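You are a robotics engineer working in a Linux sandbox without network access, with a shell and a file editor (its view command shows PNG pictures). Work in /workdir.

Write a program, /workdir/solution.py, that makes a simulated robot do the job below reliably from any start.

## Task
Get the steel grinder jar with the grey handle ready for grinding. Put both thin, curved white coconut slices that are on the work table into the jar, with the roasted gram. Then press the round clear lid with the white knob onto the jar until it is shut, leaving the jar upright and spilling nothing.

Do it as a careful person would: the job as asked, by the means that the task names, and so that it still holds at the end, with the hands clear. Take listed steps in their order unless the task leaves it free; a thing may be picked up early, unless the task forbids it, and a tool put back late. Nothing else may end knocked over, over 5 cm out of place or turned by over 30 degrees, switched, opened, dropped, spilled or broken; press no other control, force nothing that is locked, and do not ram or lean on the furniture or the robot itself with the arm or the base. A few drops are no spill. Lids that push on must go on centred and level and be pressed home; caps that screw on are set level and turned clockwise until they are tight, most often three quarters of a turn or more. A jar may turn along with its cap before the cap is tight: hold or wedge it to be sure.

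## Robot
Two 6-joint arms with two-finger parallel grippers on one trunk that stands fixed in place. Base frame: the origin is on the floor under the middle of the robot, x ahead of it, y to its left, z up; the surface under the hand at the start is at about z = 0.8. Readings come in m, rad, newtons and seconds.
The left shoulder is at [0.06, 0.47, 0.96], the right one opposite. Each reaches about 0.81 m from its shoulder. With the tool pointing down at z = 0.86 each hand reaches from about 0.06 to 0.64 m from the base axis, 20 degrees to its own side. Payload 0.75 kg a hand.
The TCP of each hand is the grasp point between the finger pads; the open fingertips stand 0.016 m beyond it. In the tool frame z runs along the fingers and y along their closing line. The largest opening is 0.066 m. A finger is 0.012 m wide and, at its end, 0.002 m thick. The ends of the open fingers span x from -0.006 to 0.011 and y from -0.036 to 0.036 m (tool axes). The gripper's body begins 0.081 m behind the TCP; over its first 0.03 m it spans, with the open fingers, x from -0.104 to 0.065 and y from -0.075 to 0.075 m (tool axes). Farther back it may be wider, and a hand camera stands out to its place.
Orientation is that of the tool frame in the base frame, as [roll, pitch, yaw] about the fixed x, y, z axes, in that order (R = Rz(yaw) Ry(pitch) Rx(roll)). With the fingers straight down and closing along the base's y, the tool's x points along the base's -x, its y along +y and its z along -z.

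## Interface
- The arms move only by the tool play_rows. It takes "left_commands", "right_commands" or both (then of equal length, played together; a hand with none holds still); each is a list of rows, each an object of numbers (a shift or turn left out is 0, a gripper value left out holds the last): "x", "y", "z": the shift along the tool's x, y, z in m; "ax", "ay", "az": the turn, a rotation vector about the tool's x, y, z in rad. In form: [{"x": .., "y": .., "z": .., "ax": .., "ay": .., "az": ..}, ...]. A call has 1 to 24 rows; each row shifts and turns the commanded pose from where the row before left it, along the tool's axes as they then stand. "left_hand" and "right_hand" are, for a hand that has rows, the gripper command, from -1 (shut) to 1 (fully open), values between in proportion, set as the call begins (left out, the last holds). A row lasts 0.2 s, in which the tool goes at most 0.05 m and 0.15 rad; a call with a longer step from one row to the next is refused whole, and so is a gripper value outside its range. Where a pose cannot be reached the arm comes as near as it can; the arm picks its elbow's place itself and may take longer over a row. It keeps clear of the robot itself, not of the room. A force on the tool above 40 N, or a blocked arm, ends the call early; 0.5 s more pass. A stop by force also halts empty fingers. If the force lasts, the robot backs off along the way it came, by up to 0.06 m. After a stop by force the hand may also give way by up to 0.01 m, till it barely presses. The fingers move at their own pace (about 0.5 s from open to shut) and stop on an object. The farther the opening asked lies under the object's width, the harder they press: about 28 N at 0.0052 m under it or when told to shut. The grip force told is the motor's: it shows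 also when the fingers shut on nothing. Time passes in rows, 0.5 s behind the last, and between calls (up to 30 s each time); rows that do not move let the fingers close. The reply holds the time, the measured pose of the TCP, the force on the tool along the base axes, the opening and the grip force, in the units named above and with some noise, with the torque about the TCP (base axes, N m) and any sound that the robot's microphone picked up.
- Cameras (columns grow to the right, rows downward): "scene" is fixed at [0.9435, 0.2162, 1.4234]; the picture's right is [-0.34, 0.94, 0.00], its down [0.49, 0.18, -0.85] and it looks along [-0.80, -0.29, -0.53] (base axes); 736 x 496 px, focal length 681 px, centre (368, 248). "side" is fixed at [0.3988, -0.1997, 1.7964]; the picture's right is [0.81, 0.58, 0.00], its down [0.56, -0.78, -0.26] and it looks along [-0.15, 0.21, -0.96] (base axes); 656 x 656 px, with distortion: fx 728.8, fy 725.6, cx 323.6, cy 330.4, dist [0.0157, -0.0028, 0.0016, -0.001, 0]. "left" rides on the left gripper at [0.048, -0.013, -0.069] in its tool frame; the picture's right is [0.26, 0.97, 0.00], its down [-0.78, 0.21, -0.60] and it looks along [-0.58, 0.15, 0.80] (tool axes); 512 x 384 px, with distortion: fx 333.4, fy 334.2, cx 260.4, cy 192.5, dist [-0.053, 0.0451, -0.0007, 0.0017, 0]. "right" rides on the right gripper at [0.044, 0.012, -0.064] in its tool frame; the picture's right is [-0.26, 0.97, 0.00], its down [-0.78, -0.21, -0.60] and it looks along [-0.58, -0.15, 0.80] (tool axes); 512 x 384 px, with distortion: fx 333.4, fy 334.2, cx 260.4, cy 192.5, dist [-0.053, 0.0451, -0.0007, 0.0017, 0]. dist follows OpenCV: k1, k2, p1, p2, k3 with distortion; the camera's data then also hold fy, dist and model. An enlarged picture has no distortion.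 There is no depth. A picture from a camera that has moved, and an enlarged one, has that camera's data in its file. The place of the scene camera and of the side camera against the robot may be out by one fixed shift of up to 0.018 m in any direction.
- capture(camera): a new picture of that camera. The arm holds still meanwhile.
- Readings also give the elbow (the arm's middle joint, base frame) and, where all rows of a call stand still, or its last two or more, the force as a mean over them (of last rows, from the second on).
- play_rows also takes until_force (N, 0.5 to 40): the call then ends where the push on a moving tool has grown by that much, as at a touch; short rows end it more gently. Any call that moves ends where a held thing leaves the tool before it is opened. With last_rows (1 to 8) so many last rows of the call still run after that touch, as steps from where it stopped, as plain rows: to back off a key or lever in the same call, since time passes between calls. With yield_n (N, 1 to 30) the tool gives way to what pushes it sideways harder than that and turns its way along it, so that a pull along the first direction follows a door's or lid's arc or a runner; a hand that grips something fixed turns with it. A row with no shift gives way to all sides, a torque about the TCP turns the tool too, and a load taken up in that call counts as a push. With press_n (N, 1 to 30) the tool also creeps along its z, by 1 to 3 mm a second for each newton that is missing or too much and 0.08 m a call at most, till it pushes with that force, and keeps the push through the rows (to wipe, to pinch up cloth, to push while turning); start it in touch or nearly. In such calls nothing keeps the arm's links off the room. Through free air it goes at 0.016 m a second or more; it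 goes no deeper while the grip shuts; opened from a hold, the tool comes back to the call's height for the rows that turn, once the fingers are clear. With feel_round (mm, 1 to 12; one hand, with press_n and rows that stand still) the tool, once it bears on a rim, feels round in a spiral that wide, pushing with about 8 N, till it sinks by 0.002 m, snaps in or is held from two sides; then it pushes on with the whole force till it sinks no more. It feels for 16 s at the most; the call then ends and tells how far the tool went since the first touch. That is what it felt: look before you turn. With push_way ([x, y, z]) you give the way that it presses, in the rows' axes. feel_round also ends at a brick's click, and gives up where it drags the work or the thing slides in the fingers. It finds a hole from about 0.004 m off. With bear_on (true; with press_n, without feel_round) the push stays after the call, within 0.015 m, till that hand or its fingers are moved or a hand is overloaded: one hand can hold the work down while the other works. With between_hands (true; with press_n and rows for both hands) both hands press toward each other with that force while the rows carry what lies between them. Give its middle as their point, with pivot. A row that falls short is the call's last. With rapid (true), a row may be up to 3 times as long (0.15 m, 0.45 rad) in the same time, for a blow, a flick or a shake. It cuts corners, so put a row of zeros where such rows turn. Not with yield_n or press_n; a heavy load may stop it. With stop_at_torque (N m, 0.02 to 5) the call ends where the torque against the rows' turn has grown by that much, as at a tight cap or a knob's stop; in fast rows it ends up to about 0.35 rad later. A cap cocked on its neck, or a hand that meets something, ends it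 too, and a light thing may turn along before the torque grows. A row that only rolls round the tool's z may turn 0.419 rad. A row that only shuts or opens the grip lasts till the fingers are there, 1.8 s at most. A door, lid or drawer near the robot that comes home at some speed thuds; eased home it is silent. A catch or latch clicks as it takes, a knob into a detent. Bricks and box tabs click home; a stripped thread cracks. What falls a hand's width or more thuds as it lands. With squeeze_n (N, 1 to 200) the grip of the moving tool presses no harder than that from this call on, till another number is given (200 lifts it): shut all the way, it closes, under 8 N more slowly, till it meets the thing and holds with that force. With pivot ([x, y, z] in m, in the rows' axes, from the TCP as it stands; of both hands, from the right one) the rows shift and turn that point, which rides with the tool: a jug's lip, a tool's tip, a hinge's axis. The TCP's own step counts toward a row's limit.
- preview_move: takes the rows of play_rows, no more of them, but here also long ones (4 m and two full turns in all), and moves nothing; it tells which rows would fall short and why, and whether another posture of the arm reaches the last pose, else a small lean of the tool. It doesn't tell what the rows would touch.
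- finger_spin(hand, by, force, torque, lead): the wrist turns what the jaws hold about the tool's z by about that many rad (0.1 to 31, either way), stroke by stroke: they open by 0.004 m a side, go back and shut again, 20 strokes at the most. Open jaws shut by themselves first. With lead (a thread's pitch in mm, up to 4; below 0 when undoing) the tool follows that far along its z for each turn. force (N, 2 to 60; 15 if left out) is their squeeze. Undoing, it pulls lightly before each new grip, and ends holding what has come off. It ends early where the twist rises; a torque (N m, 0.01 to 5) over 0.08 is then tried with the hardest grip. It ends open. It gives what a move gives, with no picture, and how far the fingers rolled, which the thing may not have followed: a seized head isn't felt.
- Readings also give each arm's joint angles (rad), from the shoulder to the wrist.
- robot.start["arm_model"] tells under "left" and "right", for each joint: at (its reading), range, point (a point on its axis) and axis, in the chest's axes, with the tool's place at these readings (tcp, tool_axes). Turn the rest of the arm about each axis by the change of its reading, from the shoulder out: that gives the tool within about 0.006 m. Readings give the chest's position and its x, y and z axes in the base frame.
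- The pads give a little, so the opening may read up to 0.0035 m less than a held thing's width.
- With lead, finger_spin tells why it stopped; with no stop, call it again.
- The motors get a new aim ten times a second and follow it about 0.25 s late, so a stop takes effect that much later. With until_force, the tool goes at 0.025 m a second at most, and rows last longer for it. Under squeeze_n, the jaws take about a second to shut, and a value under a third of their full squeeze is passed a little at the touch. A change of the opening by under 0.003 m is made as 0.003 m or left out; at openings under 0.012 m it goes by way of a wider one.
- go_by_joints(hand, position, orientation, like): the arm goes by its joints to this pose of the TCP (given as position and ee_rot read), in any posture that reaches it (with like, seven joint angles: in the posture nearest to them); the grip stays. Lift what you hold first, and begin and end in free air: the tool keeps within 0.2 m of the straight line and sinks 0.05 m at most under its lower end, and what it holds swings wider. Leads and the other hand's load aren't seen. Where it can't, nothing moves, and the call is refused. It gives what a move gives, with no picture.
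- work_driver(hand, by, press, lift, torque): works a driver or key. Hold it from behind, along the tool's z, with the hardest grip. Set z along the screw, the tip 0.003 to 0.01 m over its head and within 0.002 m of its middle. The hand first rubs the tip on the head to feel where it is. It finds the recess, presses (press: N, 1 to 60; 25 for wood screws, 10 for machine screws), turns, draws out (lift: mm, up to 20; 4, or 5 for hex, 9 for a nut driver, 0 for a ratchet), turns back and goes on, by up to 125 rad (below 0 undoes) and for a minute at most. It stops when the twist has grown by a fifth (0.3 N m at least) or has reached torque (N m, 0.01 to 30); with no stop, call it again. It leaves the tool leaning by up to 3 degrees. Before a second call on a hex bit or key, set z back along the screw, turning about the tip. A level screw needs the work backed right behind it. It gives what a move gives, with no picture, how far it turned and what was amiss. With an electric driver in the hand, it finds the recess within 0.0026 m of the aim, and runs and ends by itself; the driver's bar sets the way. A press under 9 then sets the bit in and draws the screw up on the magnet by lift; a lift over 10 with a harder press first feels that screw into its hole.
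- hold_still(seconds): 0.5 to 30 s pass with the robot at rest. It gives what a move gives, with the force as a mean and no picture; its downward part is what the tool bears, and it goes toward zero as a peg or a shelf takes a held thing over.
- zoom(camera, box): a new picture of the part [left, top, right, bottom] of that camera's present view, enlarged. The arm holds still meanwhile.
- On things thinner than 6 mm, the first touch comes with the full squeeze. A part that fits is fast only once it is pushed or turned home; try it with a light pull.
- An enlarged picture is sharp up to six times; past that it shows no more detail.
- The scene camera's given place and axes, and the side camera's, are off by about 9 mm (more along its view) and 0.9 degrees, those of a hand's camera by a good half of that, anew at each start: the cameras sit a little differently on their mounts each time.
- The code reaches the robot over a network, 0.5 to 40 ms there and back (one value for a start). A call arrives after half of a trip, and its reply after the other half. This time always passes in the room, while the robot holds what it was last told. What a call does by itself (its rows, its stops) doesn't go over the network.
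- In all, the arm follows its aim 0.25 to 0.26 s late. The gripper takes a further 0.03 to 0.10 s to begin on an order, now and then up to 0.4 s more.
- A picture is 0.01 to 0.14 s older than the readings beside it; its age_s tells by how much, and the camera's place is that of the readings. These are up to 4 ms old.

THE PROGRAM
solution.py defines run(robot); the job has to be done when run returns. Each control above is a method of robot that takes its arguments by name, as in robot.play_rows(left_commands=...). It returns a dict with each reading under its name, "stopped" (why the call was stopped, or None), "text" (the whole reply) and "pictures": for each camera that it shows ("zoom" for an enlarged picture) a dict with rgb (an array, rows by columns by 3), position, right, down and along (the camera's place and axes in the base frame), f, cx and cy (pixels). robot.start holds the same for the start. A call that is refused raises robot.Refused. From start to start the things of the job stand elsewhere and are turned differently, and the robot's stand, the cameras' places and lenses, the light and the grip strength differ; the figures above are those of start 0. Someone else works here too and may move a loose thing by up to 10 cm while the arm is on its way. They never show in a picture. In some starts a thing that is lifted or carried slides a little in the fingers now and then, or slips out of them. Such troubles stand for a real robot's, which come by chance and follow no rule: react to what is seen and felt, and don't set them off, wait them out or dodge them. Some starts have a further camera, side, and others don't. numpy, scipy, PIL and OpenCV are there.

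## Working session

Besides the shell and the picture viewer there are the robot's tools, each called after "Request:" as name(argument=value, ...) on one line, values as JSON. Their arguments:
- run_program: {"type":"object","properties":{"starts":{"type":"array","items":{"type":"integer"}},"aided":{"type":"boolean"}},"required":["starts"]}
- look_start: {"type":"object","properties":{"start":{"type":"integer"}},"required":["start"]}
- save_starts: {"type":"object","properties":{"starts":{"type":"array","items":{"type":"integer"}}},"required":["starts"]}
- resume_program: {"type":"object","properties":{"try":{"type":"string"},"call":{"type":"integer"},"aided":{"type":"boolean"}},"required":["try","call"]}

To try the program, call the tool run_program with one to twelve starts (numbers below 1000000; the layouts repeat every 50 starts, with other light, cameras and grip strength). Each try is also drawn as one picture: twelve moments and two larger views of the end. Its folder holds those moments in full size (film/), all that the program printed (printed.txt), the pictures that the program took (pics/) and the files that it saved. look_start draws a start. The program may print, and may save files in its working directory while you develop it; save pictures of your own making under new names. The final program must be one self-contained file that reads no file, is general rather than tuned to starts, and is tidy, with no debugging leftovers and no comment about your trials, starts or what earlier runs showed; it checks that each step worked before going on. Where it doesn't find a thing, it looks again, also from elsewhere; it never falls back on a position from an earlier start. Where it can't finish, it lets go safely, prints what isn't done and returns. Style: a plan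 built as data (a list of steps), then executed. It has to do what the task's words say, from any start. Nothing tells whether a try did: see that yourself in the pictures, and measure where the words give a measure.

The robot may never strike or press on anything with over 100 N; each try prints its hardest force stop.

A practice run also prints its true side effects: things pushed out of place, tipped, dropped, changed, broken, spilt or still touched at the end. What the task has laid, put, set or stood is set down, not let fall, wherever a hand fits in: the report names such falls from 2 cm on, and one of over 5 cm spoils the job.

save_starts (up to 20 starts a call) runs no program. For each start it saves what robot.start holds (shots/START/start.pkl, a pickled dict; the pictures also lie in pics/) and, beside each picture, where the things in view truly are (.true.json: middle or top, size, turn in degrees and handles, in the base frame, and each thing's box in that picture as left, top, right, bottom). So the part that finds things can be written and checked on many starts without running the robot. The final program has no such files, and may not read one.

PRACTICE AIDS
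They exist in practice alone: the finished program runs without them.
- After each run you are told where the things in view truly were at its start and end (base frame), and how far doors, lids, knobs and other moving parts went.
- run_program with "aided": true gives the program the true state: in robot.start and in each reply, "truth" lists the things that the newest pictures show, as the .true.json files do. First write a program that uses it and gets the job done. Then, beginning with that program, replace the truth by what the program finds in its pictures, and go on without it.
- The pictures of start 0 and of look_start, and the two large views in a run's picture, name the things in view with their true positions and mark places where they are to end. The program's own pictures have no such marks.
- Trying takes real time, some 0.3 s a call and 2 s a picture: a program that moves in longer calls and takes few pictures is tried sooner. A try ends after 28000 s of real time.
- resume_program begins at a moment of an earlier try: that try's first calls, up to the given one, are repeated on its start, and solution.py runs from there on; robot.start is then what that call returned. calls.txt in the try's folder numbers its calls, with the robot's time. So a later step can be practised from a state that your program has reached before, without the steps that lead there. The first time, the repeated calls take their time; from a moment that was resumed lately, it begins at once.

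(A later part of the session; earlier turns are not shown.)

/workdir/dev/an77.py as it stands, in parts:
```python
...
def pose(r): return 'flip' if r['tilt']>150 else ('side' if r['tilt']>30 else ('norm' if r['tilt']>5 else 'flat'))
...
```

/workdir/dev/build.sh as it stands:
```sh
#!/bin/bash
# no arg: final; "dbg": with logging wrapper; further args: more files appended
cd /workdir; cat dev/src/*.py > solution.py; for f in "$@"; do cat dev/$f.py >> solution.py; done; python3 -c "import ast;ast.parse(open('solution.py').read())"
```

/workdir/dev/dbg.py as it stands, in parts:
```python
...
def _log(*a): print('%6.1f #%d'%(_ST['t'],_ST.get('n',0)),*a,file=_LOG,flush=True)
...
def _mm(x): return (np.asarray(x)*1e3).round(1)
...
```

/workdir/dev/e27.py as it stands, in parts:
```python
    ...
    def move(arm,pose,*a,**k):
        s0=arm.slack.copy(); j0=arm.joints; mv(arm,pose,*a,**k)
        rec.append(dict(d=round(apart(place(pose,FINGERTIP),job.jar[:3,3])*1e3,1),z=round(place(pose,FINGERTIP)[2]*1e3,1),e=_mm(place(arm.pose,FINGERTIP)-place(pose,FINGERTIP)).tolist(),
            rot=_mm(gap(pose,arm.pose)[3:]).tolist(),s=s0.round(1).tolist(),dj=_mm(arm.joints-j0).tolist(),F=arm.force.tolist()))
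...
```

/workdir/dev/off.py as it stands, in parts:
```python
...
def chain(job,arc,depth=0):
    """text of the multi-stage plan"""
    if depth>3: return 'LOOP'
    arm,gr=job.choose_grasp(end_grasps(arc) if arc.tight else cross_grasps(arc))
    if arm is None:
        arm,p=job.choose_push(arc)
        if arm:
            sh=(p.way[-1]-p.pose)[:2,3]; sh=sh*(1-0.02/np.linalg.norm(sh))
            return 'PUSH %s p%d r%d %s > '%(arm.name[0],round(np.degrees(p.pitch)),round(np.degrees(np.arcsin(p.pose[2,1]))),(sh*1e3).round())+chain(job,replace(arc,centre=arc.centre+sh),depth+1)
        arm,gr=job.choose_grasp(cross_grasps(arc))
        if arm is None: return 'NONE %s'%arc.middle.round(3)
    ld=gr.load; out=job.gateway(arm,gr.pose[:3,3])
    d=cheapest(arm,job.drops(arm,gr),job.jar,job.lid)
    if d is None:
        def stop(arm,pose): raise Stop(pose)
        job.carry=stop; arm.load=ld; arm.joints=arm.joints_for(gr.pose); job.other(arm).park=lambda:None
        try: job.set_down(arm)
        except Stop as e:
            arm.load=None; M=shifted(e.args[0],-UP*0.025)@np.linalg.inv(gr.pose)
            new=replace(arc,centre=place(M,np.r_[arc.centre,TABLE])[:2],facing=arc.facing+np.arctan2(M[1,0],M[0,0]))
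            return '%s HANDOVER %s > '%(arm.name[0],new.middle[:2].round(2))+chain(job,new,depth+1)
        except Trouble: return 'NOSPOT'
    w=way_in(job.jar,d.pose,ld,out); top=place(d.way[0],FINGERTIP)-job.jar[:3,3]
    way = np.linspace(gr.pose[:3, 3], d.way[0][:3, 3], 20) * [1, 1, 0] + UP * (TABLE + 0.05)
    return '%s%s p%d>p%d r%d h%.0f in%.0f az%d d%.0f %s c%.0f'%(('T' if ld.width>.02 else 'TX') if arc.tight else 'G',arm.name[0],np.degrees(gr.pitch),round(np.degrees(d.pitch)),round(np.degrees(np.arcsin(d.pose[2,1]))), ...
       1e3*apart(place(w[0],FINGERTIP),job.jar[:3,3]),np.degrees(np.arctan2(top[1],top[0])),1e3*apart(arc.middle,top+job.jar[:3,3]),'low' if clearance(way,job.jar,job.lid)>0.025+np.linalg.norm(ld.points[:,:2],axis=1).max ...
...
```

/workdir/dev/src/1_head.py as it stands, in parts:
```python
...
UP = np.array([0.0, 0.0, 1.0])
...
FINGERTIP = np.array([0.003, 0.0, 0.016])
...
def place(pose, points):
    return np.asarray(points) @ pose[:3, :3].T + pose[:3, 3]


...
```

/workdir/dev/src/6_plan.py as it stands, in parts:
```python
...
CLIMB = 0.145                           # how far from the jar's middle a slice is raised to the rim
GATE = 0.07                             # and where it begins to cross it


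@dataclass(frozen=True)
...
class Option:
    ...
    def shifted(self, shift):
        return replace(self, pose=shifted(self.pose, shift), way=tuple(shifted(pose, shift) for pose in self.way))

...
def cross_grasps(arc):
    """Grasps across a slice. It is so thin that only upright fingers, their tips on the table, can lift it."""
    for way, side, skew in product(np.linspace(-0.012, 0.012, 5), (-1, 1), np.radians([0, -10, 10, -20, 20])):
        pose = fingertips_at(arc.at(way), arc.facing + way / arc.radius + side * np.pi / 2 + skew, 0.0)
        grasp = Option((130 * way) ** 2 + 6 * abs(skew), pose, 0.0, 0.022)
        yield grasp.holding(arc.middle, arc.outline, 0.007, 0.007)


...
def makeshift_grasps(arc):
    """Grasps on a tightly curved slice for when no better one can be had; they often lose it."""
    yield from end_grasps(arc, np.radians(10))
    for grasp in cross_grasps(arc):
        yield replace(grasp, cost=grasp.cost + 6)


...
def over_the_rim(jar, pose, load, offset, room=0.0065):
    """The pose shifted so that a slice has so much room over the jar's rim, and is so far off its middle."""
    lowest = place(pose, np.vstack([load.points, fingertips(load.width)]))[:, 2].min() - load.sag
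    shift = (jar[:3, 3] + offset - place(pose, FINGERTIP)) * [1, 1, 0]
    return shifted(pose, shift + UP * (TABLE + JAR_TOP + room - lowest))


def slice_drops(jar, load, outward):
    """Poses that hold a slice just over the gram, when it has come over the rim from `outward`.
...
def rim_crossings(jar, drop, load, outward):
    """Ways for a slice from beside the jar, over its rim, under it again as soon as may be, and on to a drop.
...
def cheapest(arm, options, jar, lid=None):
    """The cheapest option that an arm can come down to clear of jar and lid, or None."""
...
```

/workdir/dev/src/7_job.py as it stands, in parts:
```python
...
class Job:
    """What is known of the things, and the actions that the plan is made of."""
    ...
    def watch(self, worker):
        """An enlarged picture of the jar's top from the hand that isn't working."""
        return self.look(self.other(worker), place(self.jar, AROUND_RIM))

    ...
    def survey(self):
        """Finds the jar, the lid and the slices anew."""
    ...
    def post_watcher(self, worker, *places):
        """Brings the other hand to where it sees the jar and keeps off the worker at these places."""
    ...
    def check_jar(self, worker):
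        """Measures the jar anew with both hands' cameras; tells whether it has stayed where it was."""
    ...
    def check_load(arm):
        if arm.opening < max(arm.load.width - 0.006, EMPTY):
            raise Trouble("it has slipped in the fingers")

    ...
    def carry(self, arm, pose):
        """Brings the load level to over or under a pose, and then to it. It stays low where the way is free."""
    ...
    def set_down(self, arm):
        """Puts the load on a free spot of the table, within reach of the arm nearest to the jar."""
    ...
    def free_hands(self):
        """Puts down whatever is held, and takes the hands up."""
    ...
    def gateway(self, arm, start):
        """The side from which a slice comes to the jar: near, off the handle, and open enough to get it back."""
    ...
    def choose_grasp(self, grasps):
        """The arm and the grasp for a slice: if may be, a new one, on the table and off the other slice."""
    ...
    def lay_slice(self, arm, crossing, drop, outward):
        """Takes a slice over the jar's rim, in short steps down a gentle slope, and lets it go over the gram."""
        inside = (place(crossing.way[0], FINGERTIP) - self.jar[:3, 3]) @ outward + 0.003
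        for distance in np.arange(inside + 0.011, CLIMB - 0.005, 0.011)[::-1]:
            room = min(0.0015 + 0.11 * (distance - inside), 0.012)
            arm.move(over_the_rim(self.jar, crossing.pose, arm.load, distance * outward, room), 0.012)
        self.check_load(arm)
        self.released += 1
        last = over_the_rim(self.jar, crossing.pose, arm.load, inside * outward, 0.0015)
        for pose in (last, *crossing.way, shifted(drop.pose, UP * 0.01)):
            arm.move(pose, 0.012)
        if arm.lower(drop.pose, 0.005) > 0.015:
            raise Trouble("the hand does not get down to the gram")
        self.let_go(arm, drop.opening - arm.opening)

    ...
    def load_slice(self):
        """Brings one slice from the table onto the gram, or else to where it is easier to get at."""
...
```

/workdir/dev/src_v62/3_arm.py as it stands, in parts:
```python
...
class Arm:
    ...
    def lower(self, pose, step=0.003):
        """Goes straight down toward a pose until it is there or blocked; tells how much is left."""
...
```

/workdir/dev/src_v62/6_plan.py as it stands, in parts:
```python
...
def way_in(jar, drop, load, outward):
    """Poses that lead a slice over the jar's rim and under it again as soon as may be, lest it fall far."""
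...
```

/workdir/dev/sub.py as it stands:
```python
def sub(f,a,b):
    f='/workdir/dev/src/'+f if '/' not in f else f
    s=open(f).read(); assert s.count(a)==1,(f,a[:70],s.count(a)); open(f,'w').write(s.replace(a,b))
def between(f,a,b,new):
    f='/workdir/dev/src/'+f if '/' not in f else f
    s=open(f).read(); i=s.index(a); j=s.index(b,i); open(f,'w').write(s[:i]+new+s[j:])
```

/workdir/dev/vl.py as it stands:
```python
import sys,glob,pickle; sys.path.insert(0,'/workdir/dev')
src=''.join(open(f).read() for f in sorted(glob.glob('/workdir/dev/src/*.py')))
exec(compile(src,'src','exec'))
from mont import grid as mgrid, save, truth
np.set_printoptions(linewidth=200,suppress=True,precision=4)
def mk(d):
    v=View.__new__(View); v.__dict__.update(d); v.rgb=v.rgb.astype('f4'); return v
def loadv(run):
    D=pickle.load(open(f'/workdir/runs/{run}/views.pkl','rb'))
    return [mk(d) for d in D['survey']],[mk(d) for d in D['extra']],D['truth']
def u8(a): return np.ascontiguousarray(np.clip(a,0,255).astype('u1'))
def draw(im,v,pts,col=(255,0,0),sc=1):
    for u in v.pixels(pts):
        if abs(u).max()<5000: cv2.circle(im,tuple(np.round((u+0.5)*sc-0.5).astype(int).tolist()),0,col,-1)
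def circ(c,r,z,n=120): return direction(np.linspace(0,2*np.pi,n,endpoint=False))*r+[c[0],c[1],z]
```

```bash
cd /workdir && python3 dev/surv.py | cut -c1-150 | awk '{n=gsub(/X/,"X"); print $1, NF-1, n}' | tr '\n' ';'
cat > dev/e29.py <<'E'

import random, json
_OUT=open('res.jsonl','w')
def _get(p): return [v for k,v in _ST['last'].items() if k.startswith(p)][0]
def _exp(robot):
    job=Job(robot); rnd=random.Random(int(robot.start['left_position'][0]*1e6)+5)
    t0=_ST['t']; want_tight=True
    def bring(arm):
        outward=job.gateway(arm,arm.pose[:3,3]); first=True
        while _ST['t']<1500:
            jar=job.jar
            drop=cheapest(arm,slice_drops(jar,arm.load,outward),jar,job.lid)
            c=drop and cheapest(arm,rim_crossings(jar,drop.pose,arm.load,outward),jar,job.lid)
            if c is None: return job.set_down(arm)
            if first: job.post_watcher(arm,arm.pose[:3,3],c.pose[:3,3]); job.carry(arm,c.pose); first=False
            job.check_jar(arm); c=c.shifted((job.jar-jar)[:3,3])
            low=rnd.choice([0,0,.001,.002,.003]); inside=(place(c.way[0],FINGERTIP)-job.jar[:3,3])@outward+.003
            R=dict(n=_ST['n'],low=low*1e3,pitch=round(np.degrees(c.pitch)),steps=[]); j0=_get('jar spindle')[0]
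            try:
                ds=np.arange(inside,.095,.011)[::-1]
                arm.move(over_the_rim(job.jar,c.pose,arm.load,.108*outward,.01),.012)
                for d in ds:
                    room=.0015+.11*(d-inside)-low
                    p=over_the_rim(job.jar,c.pose,arm.load,d*outward,room); arm.move(p,.012)
                    s=_get('coconut slice0.04')
                    R['steps'].append((round(d*1e3),round((room+(arm.pose-p)[2,3])*1e3,1),round(arm.opening*1e3,1),s[1],round((s[0][2]-place(arm.pose,FINGERTIP)[2])*1e3)))
                arm.move(shifted(arm.pose,UP*.008),.012)
                job.watch(arm); R['jar']=_mm(_get('jar spindle')[0]-j0).tolist(); R['tilt']=_get('coconut slice0.04')[1]
                R['out']=1
                arm.move(over_the_rim(job.jar,c.pose,arm.load,.12*outward,.011),.02); R['out']=2
            finally: print(json.dumps(R),file=_OUT,flush=True)
    job.bring_slice=bring
    while _ST['t']<1400:
        try:
            job.free_hands(); job.survey(); t=[a for a in job.slices if a.tight]
            if not t: break
            job.slices=t+[a for a in job.slices if not a.tight]; job.load_slice()
        except Trouble as e: _log('trouble',e)
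_run=_exp
_KEEP=False
_V=type('L',(list,),dict(append=lambda s,v:None,extend=lambda s,v:None))()
_fin=run
def run(robot):
    try: _fin(robot)
    except pickle.PicklingError: pass
E
dev/build.sh dbg e29
```

```text
0 10 1;1 21 0;2 21 2;3 7 0;4 12 7;5 20 12;6 8 1;7 4 0;8 5 2;9 20 11;10 4 0;11 2 1;12 13 5;13 2 2;14 19 14;15 2 0;16 21 0;17 5 1;18 2 0;19 19 0;20 2 0;21 21 0;22 3 0;23 3 1;24 21 1;25 16 8;26 17 6;27 20 13;28 18 2;29 2 0;30 5 3;37 15 3;43 4 2;44 20 9;48 18 6;slippy 16 0;('aT',) 10 0;('aG',) 10 0;('eT',) 10 0;('eG',) 10 0;
```

Request:
run_program(starts=[1,16,19,24], aided=true)

```text
start 1: the program ran to its end; ended at 428 s after 237 calls; force stops 0; side effects: coconut slice was let fall 4 cm into its place; picture: runs/080_start1/film.png
truly, at the start (base frame, m): coconut slice middle [0.4, -0.024, 0.803], turned 178.0 degrees; grinder jar middle [0.386, 0.095, 0.856], turned -170.0 degrees; coconut slice middle [0.29, -0.095, 0.803], turned -27.0 degrees; lid latch middle [0.458, 0.106, 0.904], slid to 0.0 (shut 0.0, open 0.009); jar spindle middle [0.363, 0.091, 0.831], turned to -0.0 degrees (shut 0.0, open 360.0); grinder jar lid middle [0.39, 0.25, 0.823], turned -90.0 degrees; tablespoon middle [0.621, -0.095, 0.809], turned -101.0 degrees
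truly, at the end (base frame, m): coconut slice middle [0.4, -0.024, 0.803], turned 178.0 degrees; grinder jar middle [0.386, 0.095, 0.856], turned -171.0 degrees; coconut slice middle [0.363, 0.05, 0.873], turned 63.0 degrees; lid latch middle [0.458, 0.107, 0.904], slid to 0.0 (shut 0.0, open 0.009); jar spindle middle [0.363, 0.092, 0.831], turned to 0.0 degrees (shut 0.0, open 360.0); grinder jar lid middle [0.39, 0.25, 0.823], turned -90.0 degrees; tablespoon middle [0.621, -0.095, 0.809], turned -101.0 degrees
truly, parts that move: lid latch slides from 0 (shut) to 9 (open) mm: 0 at the start, 0 to 0 on the way, 0 at the end; jar spindle turns from 0 (shut) to 360 (open) degrees: -0 at the start, -0 to -0 on the way, 0 at the end; kitchen scale tare button slides from 0 (shut) to 2 (open) mm: -0 at the start, -0 to -0 on the way, -0 at the end; pulse button slides from 0 (shut) to 4 (open) mm: -0 at the start, -0 to -0 on the way, -0 at the end

start 16: the program ran to its end; ended at 380 s after 193 calls; force stops 0; side effects: coconut slice was let fall 3 cm into its place; picture: runs/080_start16/film.png
truly, at the start (base frame, m): coconut slice middle [0.51, -0.063, 0.803], turned 2.0 degrees; grinder jar middle [0.282, 0.031, 0.856], turned 94.0 degrees; coconut slice middle [0.251, -0.197, 0.803], turned -10.0 degrees; lid latch middle [0.287, -0.042, 0.904], slid to 0.0 (shut 0.0, open 0.009); jar spindle middle [0.281, 0.054, 0.831], turned to -0.0 degrees (shut 0.0, open 360.0); grinder jar lid middle [0.39, 0.2, 0.823], turned -90.0 degrees
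truly, at the end (base frame, m): coconut slice middle [0.51, -0.063, 0.803], turned 2.0 degrees; grinder jar middle [0.279, 0.035, 0.856], turned 95.0 degrees; coconut slice middle [0.294, 0.076, 0.86], turned -172.0 degrees; lid latch middle [0.285, -0.038, 0.904], slid to 0.0 (shut 0.0, open 0.009); jar spindle middle [0.277, 0.058, 0.831], turned to 0.0 degrees (shut 0.0, open 360.0); grinder jar lid middle [0.39, 0.2, 0.823], turned -90.0 degrees; dough ball middle [0.555, -0.41, 0.816]; dough ball middle [0.549, -0.486, 0.816]
truly, parts that move: lid latch slides from 0 (shut) to 9 (open) mm: 0 at the start, 0 to 0 on the way, 0 at the end; jar spindle turns from 0 (shut) to 360 (open) degrees: -0 at the start, -0 to -0 on the way, 0 at the end; speed dial turns from 0 (shut) to 135 (open) degrees: 0 at the start, 0 to 0 on the way, 0 at the end; kitchen scale tare button slides from 0 (shut) to 2 (open) mm: -0 at the start, -0 to -0 on the way, -0 at the end

start 19: the program ran to its end; ended at 1503 s after 1186 calls; force stops 0; side effects: coconut is still touched; picture: runs/080_start19/film.png
truly, at the start (base frame, m): coconut slice middle [0.401, -0.132, 0.803], turned 94.0 degrees; grinder jar middle [0.34, 0.102, 0.856], turned 3.0 degrees; coconut slice middle [0.296, -0.12, 0.803], turned -69.0 degrees; lid latch middle [0.267, 0.099, 0.904], slid to 0.0 (shut 0.0, open 0.009); jar spindle middle [0.363, 0.103, 0.831], turned to -0.0 degrees (shut 0.0, open 360.0); grinder jar lid middle [0.39, 0.25, 0.823], turned -90.0 degrees
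truly, at the end (base frame, m): coconut slice middle [0.401, -0.132, 0.803], turned 94.0 degrees; grinder jar middle [0.34, 0.102, 0.856], turned 3.0 degrees; coconut slice middle [0.332, -0.016, 0.926], turned -175.0 degrees; lid latch middle [0.267, 0.099, 0.904], slid to 0.0 (shut 0.0, open 0.009); jar spindle middle [0.363, 0.103, 0.831], turned to 0.0 degrees (shut 0.0, open 360.0); grinder jar lid middle [0.39, 0.25, 0.823], turned -90.0 degrees; tablespoon middle [0.621, -0.095, 0.809], turned -101.0 degrees; dough ball middle [0.555, -0.36, 0.816]
truly, parts that move: lid latch slides from 0 (shut) to 9 (open) mm: 0 at the start, 0 to 0 on the way, 0 at the end; jar spindle turns from 0 (shut) to 360 (open) degrees: -0 at the start, -0 to -0 on the way, 0 at the end

start 24: the program ran to its end; ended at 1504 s after 1137 calls; force stops 0; side effects: coconut is still touched; picture: runs/080_start24/film.png
truly, at the start (base frame, m): coconut slice middle [0.49, -0.144, 0.803], turned -47.0 degrees; grinder jar middle [0.296, -0.022, 0.856], turned -88.0 degrees; coconut slice middle [0.27, -0.151, 0.803], turned -134.0 degrees; lid latch middle [0.294, 0.051, 0.904], slid to 0.0 (shut 0.0, open 0.009); jar spindle middle [0.297, -0.045, 0.831], turned to -0.0 degrees (shut 0.0, open 360.0); grinder jar lid middle [0.39, 0.15, 0.823], turned -90.0 degrees; tablespoon middle [0.621, -0.195, 0.809], turned -101.0 degrees
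truly, at the end (base frame, m): coconut slice middle [0.49, -0.144, 0.803], turned -47.0 degrees; grinder jar middle [0.296, -0.022, 0.856], turned -88.0 degrees; coconut slice middle [0.332, -0.163, 0.925], turned -141.0 degrees; jar spindle middle [0.297, -0.045, 0.831], turned to -0.0 degrees (shut 0.0, open 360.0); lid latch middle [0.294, 0.051, 0.904], slid to 0.0 (shut 0.0, open 0.009); tablespoon middle [0.621, -0.195, 0.809], turned -101.0 degrees; grinder jar lid middle [0.39, 0.15, 0.823], turned -90.0 degrees; dough ball middle [0.555, -0.46, 0.816]; measuring cup middle [0.7, -0.37, 0.817], turned -98.0 degrees; small steel plate middle [0.575, -0.5, 0.809], turned -90.0 degrees
truly, parts that move: lid latch slides from 0 (shut) to 9 (open) mm: 0 at the start, 0 to 0 on the way, 0 at the end; jar spindle turns from 0 (shut) to 360 (open) degrees: -0 at the start, -0 to -0 on the way, -0 at the end; kitchen scale tare button slides from 0 (shut) to 2 (open) mm: -0 at the start, -0 to -0 on the way, -0 at the end; speed dial turns from 0 (shut) to 135 (open) degrees: 0 at the start, 0 to 0 on the way, 0 at the end
```

```bash
cd /workdir && python3 - <<'E'
import json,glob,numpy as np
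for f in sorted(glob.glob('runs/080_start*/res.jsonl')):
    R=[json.loads(l) for l in open(f)]; print(f,len(R))
    prev=None
    for r in R:
        S=r['steps']; ev=len({s[3] for s in S}|{r.get('tilt')})>1 and (max(s[3] for s in S)-min(s[3] for s in S)>1 or abs((r.get('tilt') or 0)-S[0][3])>1) or np.abs(r.get('jar',[9])).max()>0 or r.get('out')!=2
        if ev or len(R)<9: print(r['n'],'low',r['low'],'p',r['pitch'],' '.join('%d:%.1f/t%d/h%d'%(s[0],s[1],s[3],s[4]) for s in S[-4:]),'w',S[-1][2],'jar',r.get('jar'),r.get('tilt'),r.get('out'),'EVENT' if ev else '')
    import collections
    print({k:(sum(r['low']==k for r in R)) for k in (0,1,2,3)}, 'min gaps',sorted(round(min(s[1] for s in r['steps'][-2:]),1) for r in R)[:12])
E
```

```text
runs/080_start1/res.jsonl 7
104 low 2.0 p 20 63:2.5/t14/h4 52:2.8/t14/h4 41:0.3/t13/h4 30:-1.1/t13/h3 w 42.4 jar [0.0, 0.0, 0.0] 13 2 
116 low 0.0 p 20 63:4.9/t13/h4 52:4.2/t14/h4 41:2.3/t13/h4 30:1.6/t13/h4 w 42.4 jar [0.0, 0.0, 0.0] 13 2 
128 low 0.0 p 20 63:5.2/t13/h4 52:4.1/t13/h4 41:3.2/t13/h4 30:1.1/t13/h4 w 42.4 jar [0.0, 0.0, 0.0] 13 2 
140 low 1.0 p 20 63:4.2/t13/h4 52:3.1/t13/h4 41:1.7/t14/h4 30:1.1/t13/h4 w 42.4 jar [0.0, 0.0, 0.0] 13 2 
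152 low 3.0 p 20 63:2.6/t13/h4 52:0.2/t13/h4 41:0.9/t13/h3 30:-2.2/t13/h4 w 42.4 jar [0.0, 0.0, 0.0] 13 2 
164 low 3.0 p 20 63:2.1/t13/h4 52:0.1/t14/h4 41:0.6/t14/h4 30:-1.3/t13/h4 w 42.4 jar [0.0, 0.0, 0.0] 13 2 
176 low 3.0 p 20 85:4.7/t13/h4 74:2.1/t13/h4 63:2.3/t13/h4 52:0.4/t13/h4 w 42.4 jar None None None EVENT
{0: 2, 1: 1, 2: 1, 3: 3} min gaps [-2.2, -1.3, -1.1, 0.4, 1.1, 1.1, 1.6]
runs/080_start16/res.jsonl 5
81 low 0.0 p 10 55:7.1/t3/h5 44:4.8/t3/h4 33:3.1/t3/h4 22:-1.3/t2/h4 w 41.8 jar [0.0, 0.0, 0.0] 2 2 
94 low 0.0 p 10 55:7.5/t3/h5 44:3.6/t3/h5 33:-0.0/t2/h5 22:1.0/t3/h5 w 41.8 jar [0.0, 0.0, 0.0] 3 2 
107 low 2.0 p 10 55:2.9/t3/h5 44:2.2/t2/h5 33:2.4/t3/h5 22:-1.1/t3/h5 w 41.8 jar [0.0, 0.0, 0.0] 2 2 
120 low 3.0 p 10 55:2.2/t2/h5 44:1.6/t3/h5 33:-0.2/t3/h5 22:-1.4/t3/h4 w 41.8 jar [0.0, 0.0, 0.0] 3 2 
133 low 3.0 p 10 77:2.2/t3/h5 66:3.4/t2/h5 55:3.6/t3/h5 44:1.4/t3/h5 w 41.8 jar None None None EVENT
{0: 2, 1: 0, 2: 1, 3: 2} min gaps [-1.4, -1.3, -1.1, -0.0, 1.4]
runs/080_start19/res.jsonl 93
84 low 2.0 p 30 66:2.3/t36/h1 55:2.3/t36/h2 44:0.6/t36/h1 33:-0.7/t30/h2 w 42.0 jar [0.0, 0.0, 0.0] 30 2 EVENT
156 low 3.0 p 30 66:1.5/t30/h1 55:0.8/t30/h2 44:0.3/t29/h1 33:-1.4/t29/h1 w 42.0 jar [0.0, 0.0, 0.0] 28 2 EVENT
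240 low 3.0 p 30 66:2.6/t29/h1 55:0.9/t29/h2 44:-0.2/t29/h1 33:-2.3/t26/h2 w 42.0 jar [0.0, 0.0, 0.0] 26 2 EVENT
528 low 3.0 p 30 66:1.9/t27/h2 55:1.5/t27/h1 44:-0.4/t27/h1 33:-2.1/t24/h1 w 42.0 jar [0.0, 0.0, 0.0] 24 2 EVENT
804 low 3.0 p 30 66:1.6/t26/h1 55:1.4/t26/h1 44:-0.1/t26/h1 33:-1.9/t25/h1 w 42.0 jar [0.0, 0.0, 0.0] 24 2 EVENT
876 low 2.0 p 30 66:3.3/t26/h1 55:2.0/t26/h1 44:0.5/t26/h1 33:-0.7/t25/h2 w 42.0 jar [0.0, 0.0, 0.0] 24 2 EVENT
888 low 3.0 p 30 66:1.5/t25/h1 55:1.4/t25/h1 44:0.7/t26/h1 33:-1.7/t23/h1 w 42.0 jar [0.0, 0.0, 0.0] 23 2 EVENT
{0: 39, 1: 17, 2: 18, 3: 19} min gaps [-2.3, -2.3, -2.1, -2.1, -1.9, -1.9, -1.8, -1.7, -1.5, -1.5, -1.5, -1.5]
runs/080_start24/res.jsonl 82
167 low 2.0 p 0 68:2.3/t7/h5 57:2.3/t7/h4 46:1.0/t7/h4 35:-0.8/t5/h4 w 41.7 jar [0.0, 0.0, 0.0] 5 2 EVENT
179 low 3.0 p 0 68:1.6/t6/h4 57:2.1/t6/h4 46:-0.1/t6/h4 35:-2.2/t3/h4 w 41.7 jar [0.0, 0.0, 0.0] 2 2 EVENT
{0: 34, 1: 17, 2: 14, 3: 17} min gaps [-3.1, -2.7, -2.4, -2.3, -2.3, -2.2, -2.1, -1.9, -1.9, -1.8, -1.8, -1.8]
```

```bash
cd /workdir
grep -l "no longer\|has been moved\|stay put" runs/*/printed.txt | tr '\n' ' '; echo
python3 - <<'E'
import sys; sys.path.insert(0,'/workdir/dev')
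from sub import *
f='/workdir/dev/off.py'
sub(f,"arm,gr=job.choose_grasp(cross_grasps(arc))\n        if arm is None","arm,gr=job.choose_grasp(makeshift_grasps(arc) if arc.tight else [])\n        if arm is None")
sub(f,"    if d is None:\n        def stop","    cr=d and cheapest(arm,rim_crossings(job.jar,d.pose,ld,out),job.jar,job.lid)\n    if d and not cr: return 'NOCROSS NONE'\n    if d is None:\n        def stop")
sub(f,"w=way_in(job.jar,d.pose,ld,out);","w=cr.way;")
E
time python3 dev/off4.py 160
```

```text
runs/015_start0/printed.txt runs/032_start11/printed.txt runs/032_start5/printed.txt runs/037_start17/printed.txt runs/037_start27/printed.txt runs/050_start26/printed.txt runs/051_start5/printed.txt runs/051_start7/printed.txt runs/051_start8/printed.txt 
59 19 r76 T 0.086 4 s NONE [0.296 0.053 0.8  ]
159 9 r78 G 0.175 4 s NONE [0.438 0.051 0.8  ]
107 23 r85 T 0.082 11 s NONE [0.3   0.004 0.8  ]
41 27 r87 T 0.291 6 s NONE [ 0.51  -0.084  0.8  ]
81 16 r92 T 0.103 12 s NONE [ 0.313 -0.029  0.8  ]
60 10 r92 T 0.178 10 s PUSH r p25 r-25 [87. 23.] > PUSH r p40 r0 [ 0. 30.] > PUSH l p-40 r0 [-8. 29.] > PUSH l p40 r0 [45. 78.] > LOOP
8 21 r95 G 0.278 3 s NONE [0.496 0.055 0.8  ]
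124 11 r96 G 0.159 6 s NONE [0.374 0.076 0.8  ]
148 11 r97 T 0.155 4 s PUSH r p40 r0 [78. 45.] > PUSH l p-40 r0 [ 0. 30.] > NONE [0.448 0.081 0.8  ]
38 4 r105 T 0.154 10 s NONE [ 0.37  -0.022  0.8  ]
74 22 r117 T 0.236 4 s PUSH l p30 r0 [-26.  15.] > NONE [0.428 0.109 0.8  ]
142 17 r131 T 0.206 6 s PUSH l p30 r0 [-21.  21.] > PUSH l p25 r-25 [29. -8.] > PUSH l p30 r0 [30.  0.] > PUSH l p30 r0 [45. 78.] > LOOP
54 8 r171 G 0.207 2 s NONE [0.469 0.085 0.8  ]
Counter({(1, False): 94, (2, False): 45, (0, True): 9, (0, False): 6, (3, False): 2, (4, True): 2, (1, True): 1, (2, True): 1}) 12
real	5m25.611s
user	10m41.978s
sys	0m0.622s
```

```bash
cd /workdir && dev/build.sh && awk 'length>120' solution.py; python3 - <<'E'
import ast,re,collections
s=open('solution.py').read(); t=ast.parse(s)
names=collections.Counter(re.findall(r'[A-Za-z_]\w*',s))
defs=set()
for n in ast.walk(t):
    if isinstance(n,(ast.FunctionDef,ast.ClassDef)): defs.add(n.name)
    if isinstance(n,ast.Name) and isinstance(n.ctx,ast.Store): defs.add(n.id)
    if isinstance(n,ast.Attribute) and isinstance(n.ctx,ast.Store): defs.add(n.attr)
print([d for d in defs if names[d]<2])
for f in ast.walk(t):
    if isinstance(f,ast.FunctionDef):
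        st={n.id for n in ast.walk(f) if isinstance(n,ast.Name) and isinstance(n.ctx,ast.Store)}|{a.arg for a in f.args.args}
        ld={n.id for n in ast.walk(f) if isinstance(n,ast.Name) and isinstance(n.ctx,ast.Load)}
        if st-ld-{'_','self'}: print(f.name,st-ld)
E
diff dev/final_v62.py solution.py
```

```text
[]
seats {'arm'}
79a80,83
> def between(pose, other, share):
>     return nudge(gap(pose, other) * share, pose[:3, 3]) @ pose
> 
> 
923c927
<     headroom: float = 0.0   # of the fingertips over the jar's rim, as it may swing down between them
---
>     sag: float = 0.0        # how far it may swing down under the fingertips
935a940,942
>     def shifted(self, shift):
>         return replace(self, pose=shifted(self.pose, shift), way=tuple(shifted(pose, shift) for pose in self.way))
> 
978c985
<         yield grasp.holding(arc.middle, arc.outline, 0.007, 0.015)
---
>         yield grasp.holding(arc.middle, arc.outline, 0.007, 0.007)
981c988
< def end_grasps(arc):
---
> def end_grasps(arc, pitch=0.0):
984,986c991,1000
<     for pitch, flip in product(np.radians([0, 10]), (np.pi, 0.0)):
<         grasp = Option(12 * pitch + 0.5 * (flip == 0), fingertips_at(spot, arc.facing + flip, pitch), pitch)
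<         yield grasp.holding(arc.middle, arc.outline, 0.042, 0.0065)
---
>     for flip in (np.pi, 0.0):
>         grasp = Option(12 * pitch + 2.0 * (flip == 0), fingertips_at(spot, arc.facing + flip, pitch), pitch)
>         yield grasp.holding(arc.middle, arc.outline, 0.042)
> 
> 
> def makeshift_grasps(arc):
>     """Grasps on a tightly curved slice for when no better one can be had; they often lose it."""
>     yield from end_grasps(arc, np.radians(10))
>     for grasp in cross_grasps(arc):
>         yield replace(grasp, cost=grasp.cost + 6)
1005,1008c1019,1021
< def over_the_rim(jar, pose, load, offset):
<     """The pose shifted so that a slice is just higher than the jar's rim, and so far off its middle."""
<     lowest = min(place(pose, load.points)[:, 2].min() - 0.0065,
<                  place(pose, fingertips(load.width))[:, 2].min() - load.headroom)
---
> def over_the_rim(jar, pose, load, offset, room=0.0065):
>     """The pose shifted so that a slice has so much room over the jar's rim, and is so far off its middle."""
>     lowest = place(pose, np.vstack([load.points, fingertips(load.width)]))[:, 2].min() - load.sag
1010c1023
<     return shifted(pose, shift + UP * (TABLE + JAR_TOP - lowest))
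---
>     return shifted(pose, shift + UP * (TABLE + JAR_TOP + room - lowest))
1036,1044c1049,1067
< def way_in(jar, drop, load, outward):
<     """Poses that lead a slice over the jar's rim and under it again as soon as may be, lest it fall far."""
<     body = np.vstack([hand_surface(round(load.width, 3)), load.points])
<     for distance in np.arange(0.038, -0.02, -0.003):
<         inside = over_the_rim(jar, drop, load, distance * outward)
<         dipped = shifted(inside, -UP * (load.headroom + 0.004))
<         if clearance(place(dipped, body), jar) > ROOM * 0.6:
<             break
<     return [inside, dipped, shifted(drop, UP * 0.01)]
---
> def rim_crossings(jar, drop, load, outward):
>     """Ways for a slice from beside the jar, over its rim, under it again as soon as may be, and on to a drop.
> 
>     A slice that slips high over the open jar falls far, so the cost grows with the length and
>     the height of that stretch.
>     """
>     body = hand_surface(round(load.width, 3))
>     body = np.vstack([body[body[:, 2] > -0.005], load.points])
>     rolls = (0,) if load.width > 0.02 else (0, -10, 10, -20, 20)
>     for swing, pitch, roll in product(np.radians(np.arange(-75, 76, 15)), PITCHES, np.radians(rolls)):
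>         hand = hand_pose(np.zeros(3), heading_of(drop) + swing, pitch, roll)
>         climb = over_the_rim(jar, hand, load, CLIMB * outward, 0.012)
>         middle = place(climb, load.points.mean(0)) - jar[:3, 3] - UP * JAR_TOP
>         for length in np.arange(0.01, 0.07, 0.002):
>             dipped = shifted(climb, (JAR_RIM.radius - length - middle @ outward) * outward - UP * (middle[2] + 0.003))
>             if clearance(place(dipped, body), jar) > ROOM:
>                 break
>         way = tuple(between(dipped, shifted(drop, UP * 0.01), share) for share in (0, 1 / 3, 2 / 3))
>         yield Option(2e4 * length * (middle[2] - 0.009) + 0.3 * abs(swing), climb, pitch, round(load.width, 3), way)
1113a1137
>         self.tried = []                 # the grasps made on slices so far
1368a1393,1397
>     def failures(self, grasp):
>         """How often a grasp much like this one has left a slice lying there."""
>         gaps = [gap(old.pose, grasp.pose) for old in self.tried if old.pitch == grasp.pitch]
>         return sum(np.linalg.norm(each[:3]) < 0.012 and np.linalg.norm(each[3:]) < 0.4 for each in gaps)
> 
1370c1399
<         """The arm and the grasp for a slice, with the fingertips on the table and off the other slice if may be."""
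---
>         """The arm and the grasp for a slice: if may be, a new one, on the table and off the other slice."""
1376c1405,1406
<             rated.append(replace(grasp, cost=grasp.cost + 5 * in_the_way.sum() + 600 * max(overhang, 0)))
---
>             cost = 3 * self.failures(grasp) + 5 * in_the_way.sum() + 600 * max(overhang, 0)
>             rated.append(replace(grasp, cost=grasp.cost + cost))
1449,1452c1479,1484
<     def lay_slice(self, arm, drop, outward):
<         """Takes a slice from beside the jar over its rim, and lets it go over the gram."""
<         arm.move(over_the_rim(self.jar, drop.pose, arm.load, GATE * outward), 0.015, within=0.0015)
<         arm.move(over_the_rim(self.jar, drop.pose, arm.load, 0.052 * outward), 0.012)
---
>     def lay_slice(self, arm, crossing, drop, outward):
>         """Takes a slice over the jar's rim, in short steps down a gentle slope, and lets it go over the gram."""
>         inside = (place(crossing.way[0], FINGERTIP) - self.jar[:3, 3]) @ outward + 0.003
>         for distance in np.arange(inside + 0.011, CLIMB - 0.005, 0.011)[::-1]:
>             room = min(0.0015 + 0.11 * (distance - inside), 0.012)
>             arm.move(over_the_rim(self.jar, crossing.pose, arm.load, distance * outward, room), 0.012)
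1455c1487,1488
<         for pose in way_in(self.jar, drop.pose, arm.load, outward):
---
>         last = over_the_rim(self.jar, crossing.pose, arm.load, inside * outward, 0.0015)
>         for pose in (last, *crossing.way, shifted(drop.pose, UP * 0.01)):
1460a1494,1510
>     def bring_slice(self, arm):
>         """Carries a slice into the jar, wherever that now is, or else to where the other hand can take it on."""
>         for _ in range(3):
>             jar, outward = self.jar, self.gateway(arm, arm.pose[:3, 3])
>             drop = cheapest(arm, slice_drops(jar, arm.load, outward), jar, self.lid)
>             crossing = drop and cheapest(arm, rim_crossings(jar, drop.pose, arm.load, outward), jar, self.lid)
>             if crossing is None:
>                 return self.set_down(arm)
>             self.post_watcher(arm, arm.pose[:3, 3], crossing.pose[:3, 3])
>             self.carry(arm, crossing.pose)
>             if self.check_jar(arm):
>                 shift = (self.jar - jar)[:3, 3]
>                 self.lay_slice(arm, crossing.shifted(shift), drop.shifted(shift), outward)
>                 self.loaded = min(self.count_slices(), self.released)
>                 return
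>         raise Trouble("the jar does not stay put")
> 
1466c1516,1517
<         arm, grasp = self.choose_grasp(end_grasps(arc) if arc.tight else cross_grasps(arc))
---
>         grasps = list(end_grasps(arc) if arc.tight else cross_grasps(arc))
>         arm, grasp = self.choose_grasp(each for each in grasps if self.failures(each) < 2)
1471c1522
<             arm, grasp = self.choose_grasp(cross_grasps(arc))
---
>             arm, grasp = self.choose_grasp([*grasps, *makeshift_grasps(arc)] if arc.tight else grasps)
1474a1526
>         self.tried.append(grasp)
1477,1488c1529
<         for _ in range(3):
<             jar, outward = self.jar, self.gateway(arm, arm.pose[:3, 3])
<             drop = cheapest(arm, slice_drops(jar, arm.load, outward), jar, self.lid)
<             if drop is None:
<                 return self.set_down(arm)
<             self.post_watcher(arm, arm.pose[:3, 3], drop.way[0][:3, 3])
<             self.carry(arm, drop.way[0])
<             if self.check_jar(arm):
<                 self.lay_slice(arm, replace(drop, pose=shifted(drop.pose, (self.jar - jar)[:3, 3])), outward)
<                 self.loaded = min(self.count_slices(), self.released)
<                 return
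<         raise Trouble("the jar does not stay put")
---
>         self.bring_slice(arm)
1616,1617c1657,1658
<     Step("put the first slice into the jar", Job.load_slice, lambda job: job.loaded >= 1, 14),
<     Step("put the second slice into the jar", Job.load_slice, lambda job: job.loaded >= 2, 14),
---
>     Step("put the first slice into the jar", Job.load_slice, lambda job: job.loaded >= 1, 18),
>     Step("put the second slice into the jar", Job.load_slice, lambda job: job.loaded >= 2, 18),
```

```bash
cd /workdir && cat > /tmp/ed.py <<'E'
import sys; sys.path.insert(0,'/workdir/dev')
from sub import *
sub('6_plan.py','"""Grasps on a tightly curved slice for when no better one can be had; they often lose it."""','"""Less secure grasps on a tightly curved slice, for when no better one can be had."""')
sub('6_plan.py','''# and where it begins to cross it
''','''# and where it begins to cross it
SLOPE = (0.0015, 0.012)                 # how high it is over the rim once across, and at first
''')
sub('6_plan.py','CLIMB * outward, 0.012)','CLIMB * outward, SLOPE[1])')
between('7_job.py','        for distance in np.arange(inside + 0.011','        if arm.lower(drop.pose, 0.005)','''        distances = np.arange(inside, CLIMB - 0.005, 0.011)[::-1]
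        slope = [over_the_rim(self.jar, crossing.pose, arm.load, distance * outward, room)
                 for distance, room in zip(distances, np.interp(distances - inside, (0.0, 0.095), SLOPE))]
        outside = np.count_nonzero(distances > 0.05)
        for pose in slope[:outside]:
            arm.move(pose, 0.012)
        self.check_load(arm)
        self.released += 1
        for pose in (*slope[outside:], *crossing.way, shifted(drop.pose, UP * 0.01)):
            arm.move(pose, 0.012)
''')
E
python3 /tmp/ed.py; dev/build.sh; awk 'length>120' solution.py; grep -n "def lay_slice" -A20 solution.py; cp solution.py dev/final_v70.py; rm -rf dev/src_v70; cp -r dev/src dev/src_v70; grep -n '#' solution.py | cut -c1-150 | sed 's/  */ /g' | head -70
```

```text
1480:    def lay_slice(self, arm, crossing, drop, outward):
1481-        """Takes a slice over the jar's rim, in short steps down a gentle slope, and lets it go over the gram."""
1482-        inside = (place(crossing.way[0], FINGERTIP) - self.jar[:3, 3]) @ outward + 0.003
1483-        distances = np.arange(inside, CLIMB - 0.005, 0.011)[::-1]
1484-        slope = [over_the_rim(self.jar, crossing.pose, arm.load, distance * outward, room)
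1485-                 for distance, room in zip(distances, np.interp(distances - inside, (0.0, 0.095), SLOPE))]
1486-        outside = np.count_nonzero(distances > 0.05)
1487-        for pose in slope[:outside]:
1488-            arm.move(pose, 0.012)
1489-        self.check_load(arm)
1490-        self.released += 1
1491-        for pose in (*slope[outside:], *crossing.way, shifted(drop.pose, UP * 0.01)):
1492-            arm.move(pose, 0.012)
1493-        if arm.lower(drop.pose, 0.005) > 0.015:
1494-            raise Trouble("the hand does not get down to the gram")
1495-        self.let_go(arm, drop.opening - arm.opening)
1496-
1497-    def bring_slice(self, arm):
1498-        """Carries a slice into the jar, wherever that now is, or else to where the other hand can take it on."""
1499-        for _ in range(3):
1500-            jar, outward = self.jar, self.gateway(arm, arm.pose[:3, 3])
19:WORK_AREA = (0.14, -0.48, 0.68, 0.48) # least x, least y, greatest x, greatest y
22:# The hand, in its tool frame.
25:FINGER_SECTIONS = ( # z, least x, greatest x, thickness
30:HAND_PARTS = ( # least x, greatest x, greatest y, the z at which the part begins
39:LIGHT_PUSH = 5.0 # keeps the fingertips on the table and still lets them slide
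40:CRUISE = 1.19 # the wrist's height at which the hand passes over everything
41:OVER_THE_JAR = 0.95 # the height at which a load does
42:DEAD_BAND = np.array([0.003, 0.032, 0.008, 0.003, 0.009, 0.003]) # of each joint's friction
49:# ---------------------------------------------------------------------------------- geometry
124:# ---------------------------------------------------------------------------------- pictures
203:# -------------------------------------------------------------------------------------- arms
208: # How far each error may be off: joint zeros, joint sag, the arm's foot, the camera's mount.
224: self.touch_up = np.eye(4) # what the newest picture adds to the model
225: self.slack = np.zeros(6) # where each joint stands in its dead band, from -1 to 1
226: self.lead = np.zeros(6) # of the command over the joints, when the hand was last free
228: self.load = None # the thing in the fingers
229: self.snapped = False # whether a snap was heard since this was last cleared
232: self.finder = View(robot.start["pictures"][name], OPEN) # serves to aim enlarged pictures
448:# ------------------------------------------------------------------------------- calibration
526: WOBBLE = np.repeat([0.001, 0.0015], 3) # of a single picture about the arm's model
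605:# ---------------------------------------------------------------------------- finding things
619: height: float # over the thing's foot
621: shade: object # what it has more of than its surroundings
622: contrast: float # the least that counts
715:GRAM = TABLE + 0.054 # the top of the gram in the jar
716:SPINDLE = TABLE + 0.063 # the top of the spindle in its middle
717:JAR_TOP = 0.104 # over the jar's foot
718:SEAT = 0.0995 # of the lid's foot over the jar's, before it is pressed home
770: facing: float # the angle from the arc's centre to its middle
904:# ------------------------------------------------------------------------ choosing hand poses
911: + list(product((-25, 25), (-25, 25)))) # pitch and roll
913:KNOB = np.array([0.0, 0.0, 0.045]) # where the TCP grips the lid, from the lid's foot
914:ROOM = 0.006 # the least that the hand keeps from the things
915:TRUNK = (0.185, 0.835) # the x of the front of the robot's base plate, and the z of its top
916:CLIMB = 0.145 # how far from the jar's middle a slice is raised to the rim
917:GATE = 0.07 # and where it begins to cross it
918:SLOPE = (0.0015, 0.012) # how high it is over the rim once across, and at first
924: pitch: float # of the hand when the thing is level
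925: foot: np.ndarray # a point that it stands on, in the tool frame
926: points: np.ndarray # its outline, in the tool frame
928: sag: float = 0.0 # how far it may swing down under the fingertips
938: way: tuple = () # further poses that the hand has to pass
939: load: Load = None # what the fingers will hold
1110:# ----------------------------------------------------------------------------------- the job
1112:# Poses of the left hand for looking over the table (x, y, z, heading and pitch in degrees);
1113:# the right hand mirrors them.
1116:SURVEY_SHIFTS = ((0.0, 0.0), (0.0, -0.03), (0.0, 0.05)) # for looking again from elsewhere
1117:SPARE_SPOTS = box(np.arange(0.065, 0.25, 0.02), np.arange(-0.28, 0.29, 0.02), [TABLE]) # from the near edge
1120:SLICE_SQUEEZE = 7.5 # a slice breaks under a firm grip
1122:OFF_THE_LATCH = np.array([-0.0008, 0.0, 0.0]) # the latch stands close beside the lid's way down
1123:EMPTY = 0.0007 # the opening under which the fingers hold nothing
1130: self.mishaps = Trouble, robot.Refused, ValueError, cv2.error # the last two from useless pictures
1133: self.misses = 0 # surveys in a row that did not find everything
1134: self.jar = self.lid = None # poses of their feet
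1136: self.lid_aim = OFF_THE_LATCH # where the lid is aimed, from the jar's middle
1137: self.slices = [] # those on the table
1138: self.tried = [] # the grasps made on slices so far
1139: self.released = 0 # the slices let go over the gram
1140: self.loaded = 0 # the slices known to lie in the jar
1157: # Looking.
1284: # Picking up and putting down.
1371: # The slices.
1534: # The lid.
```

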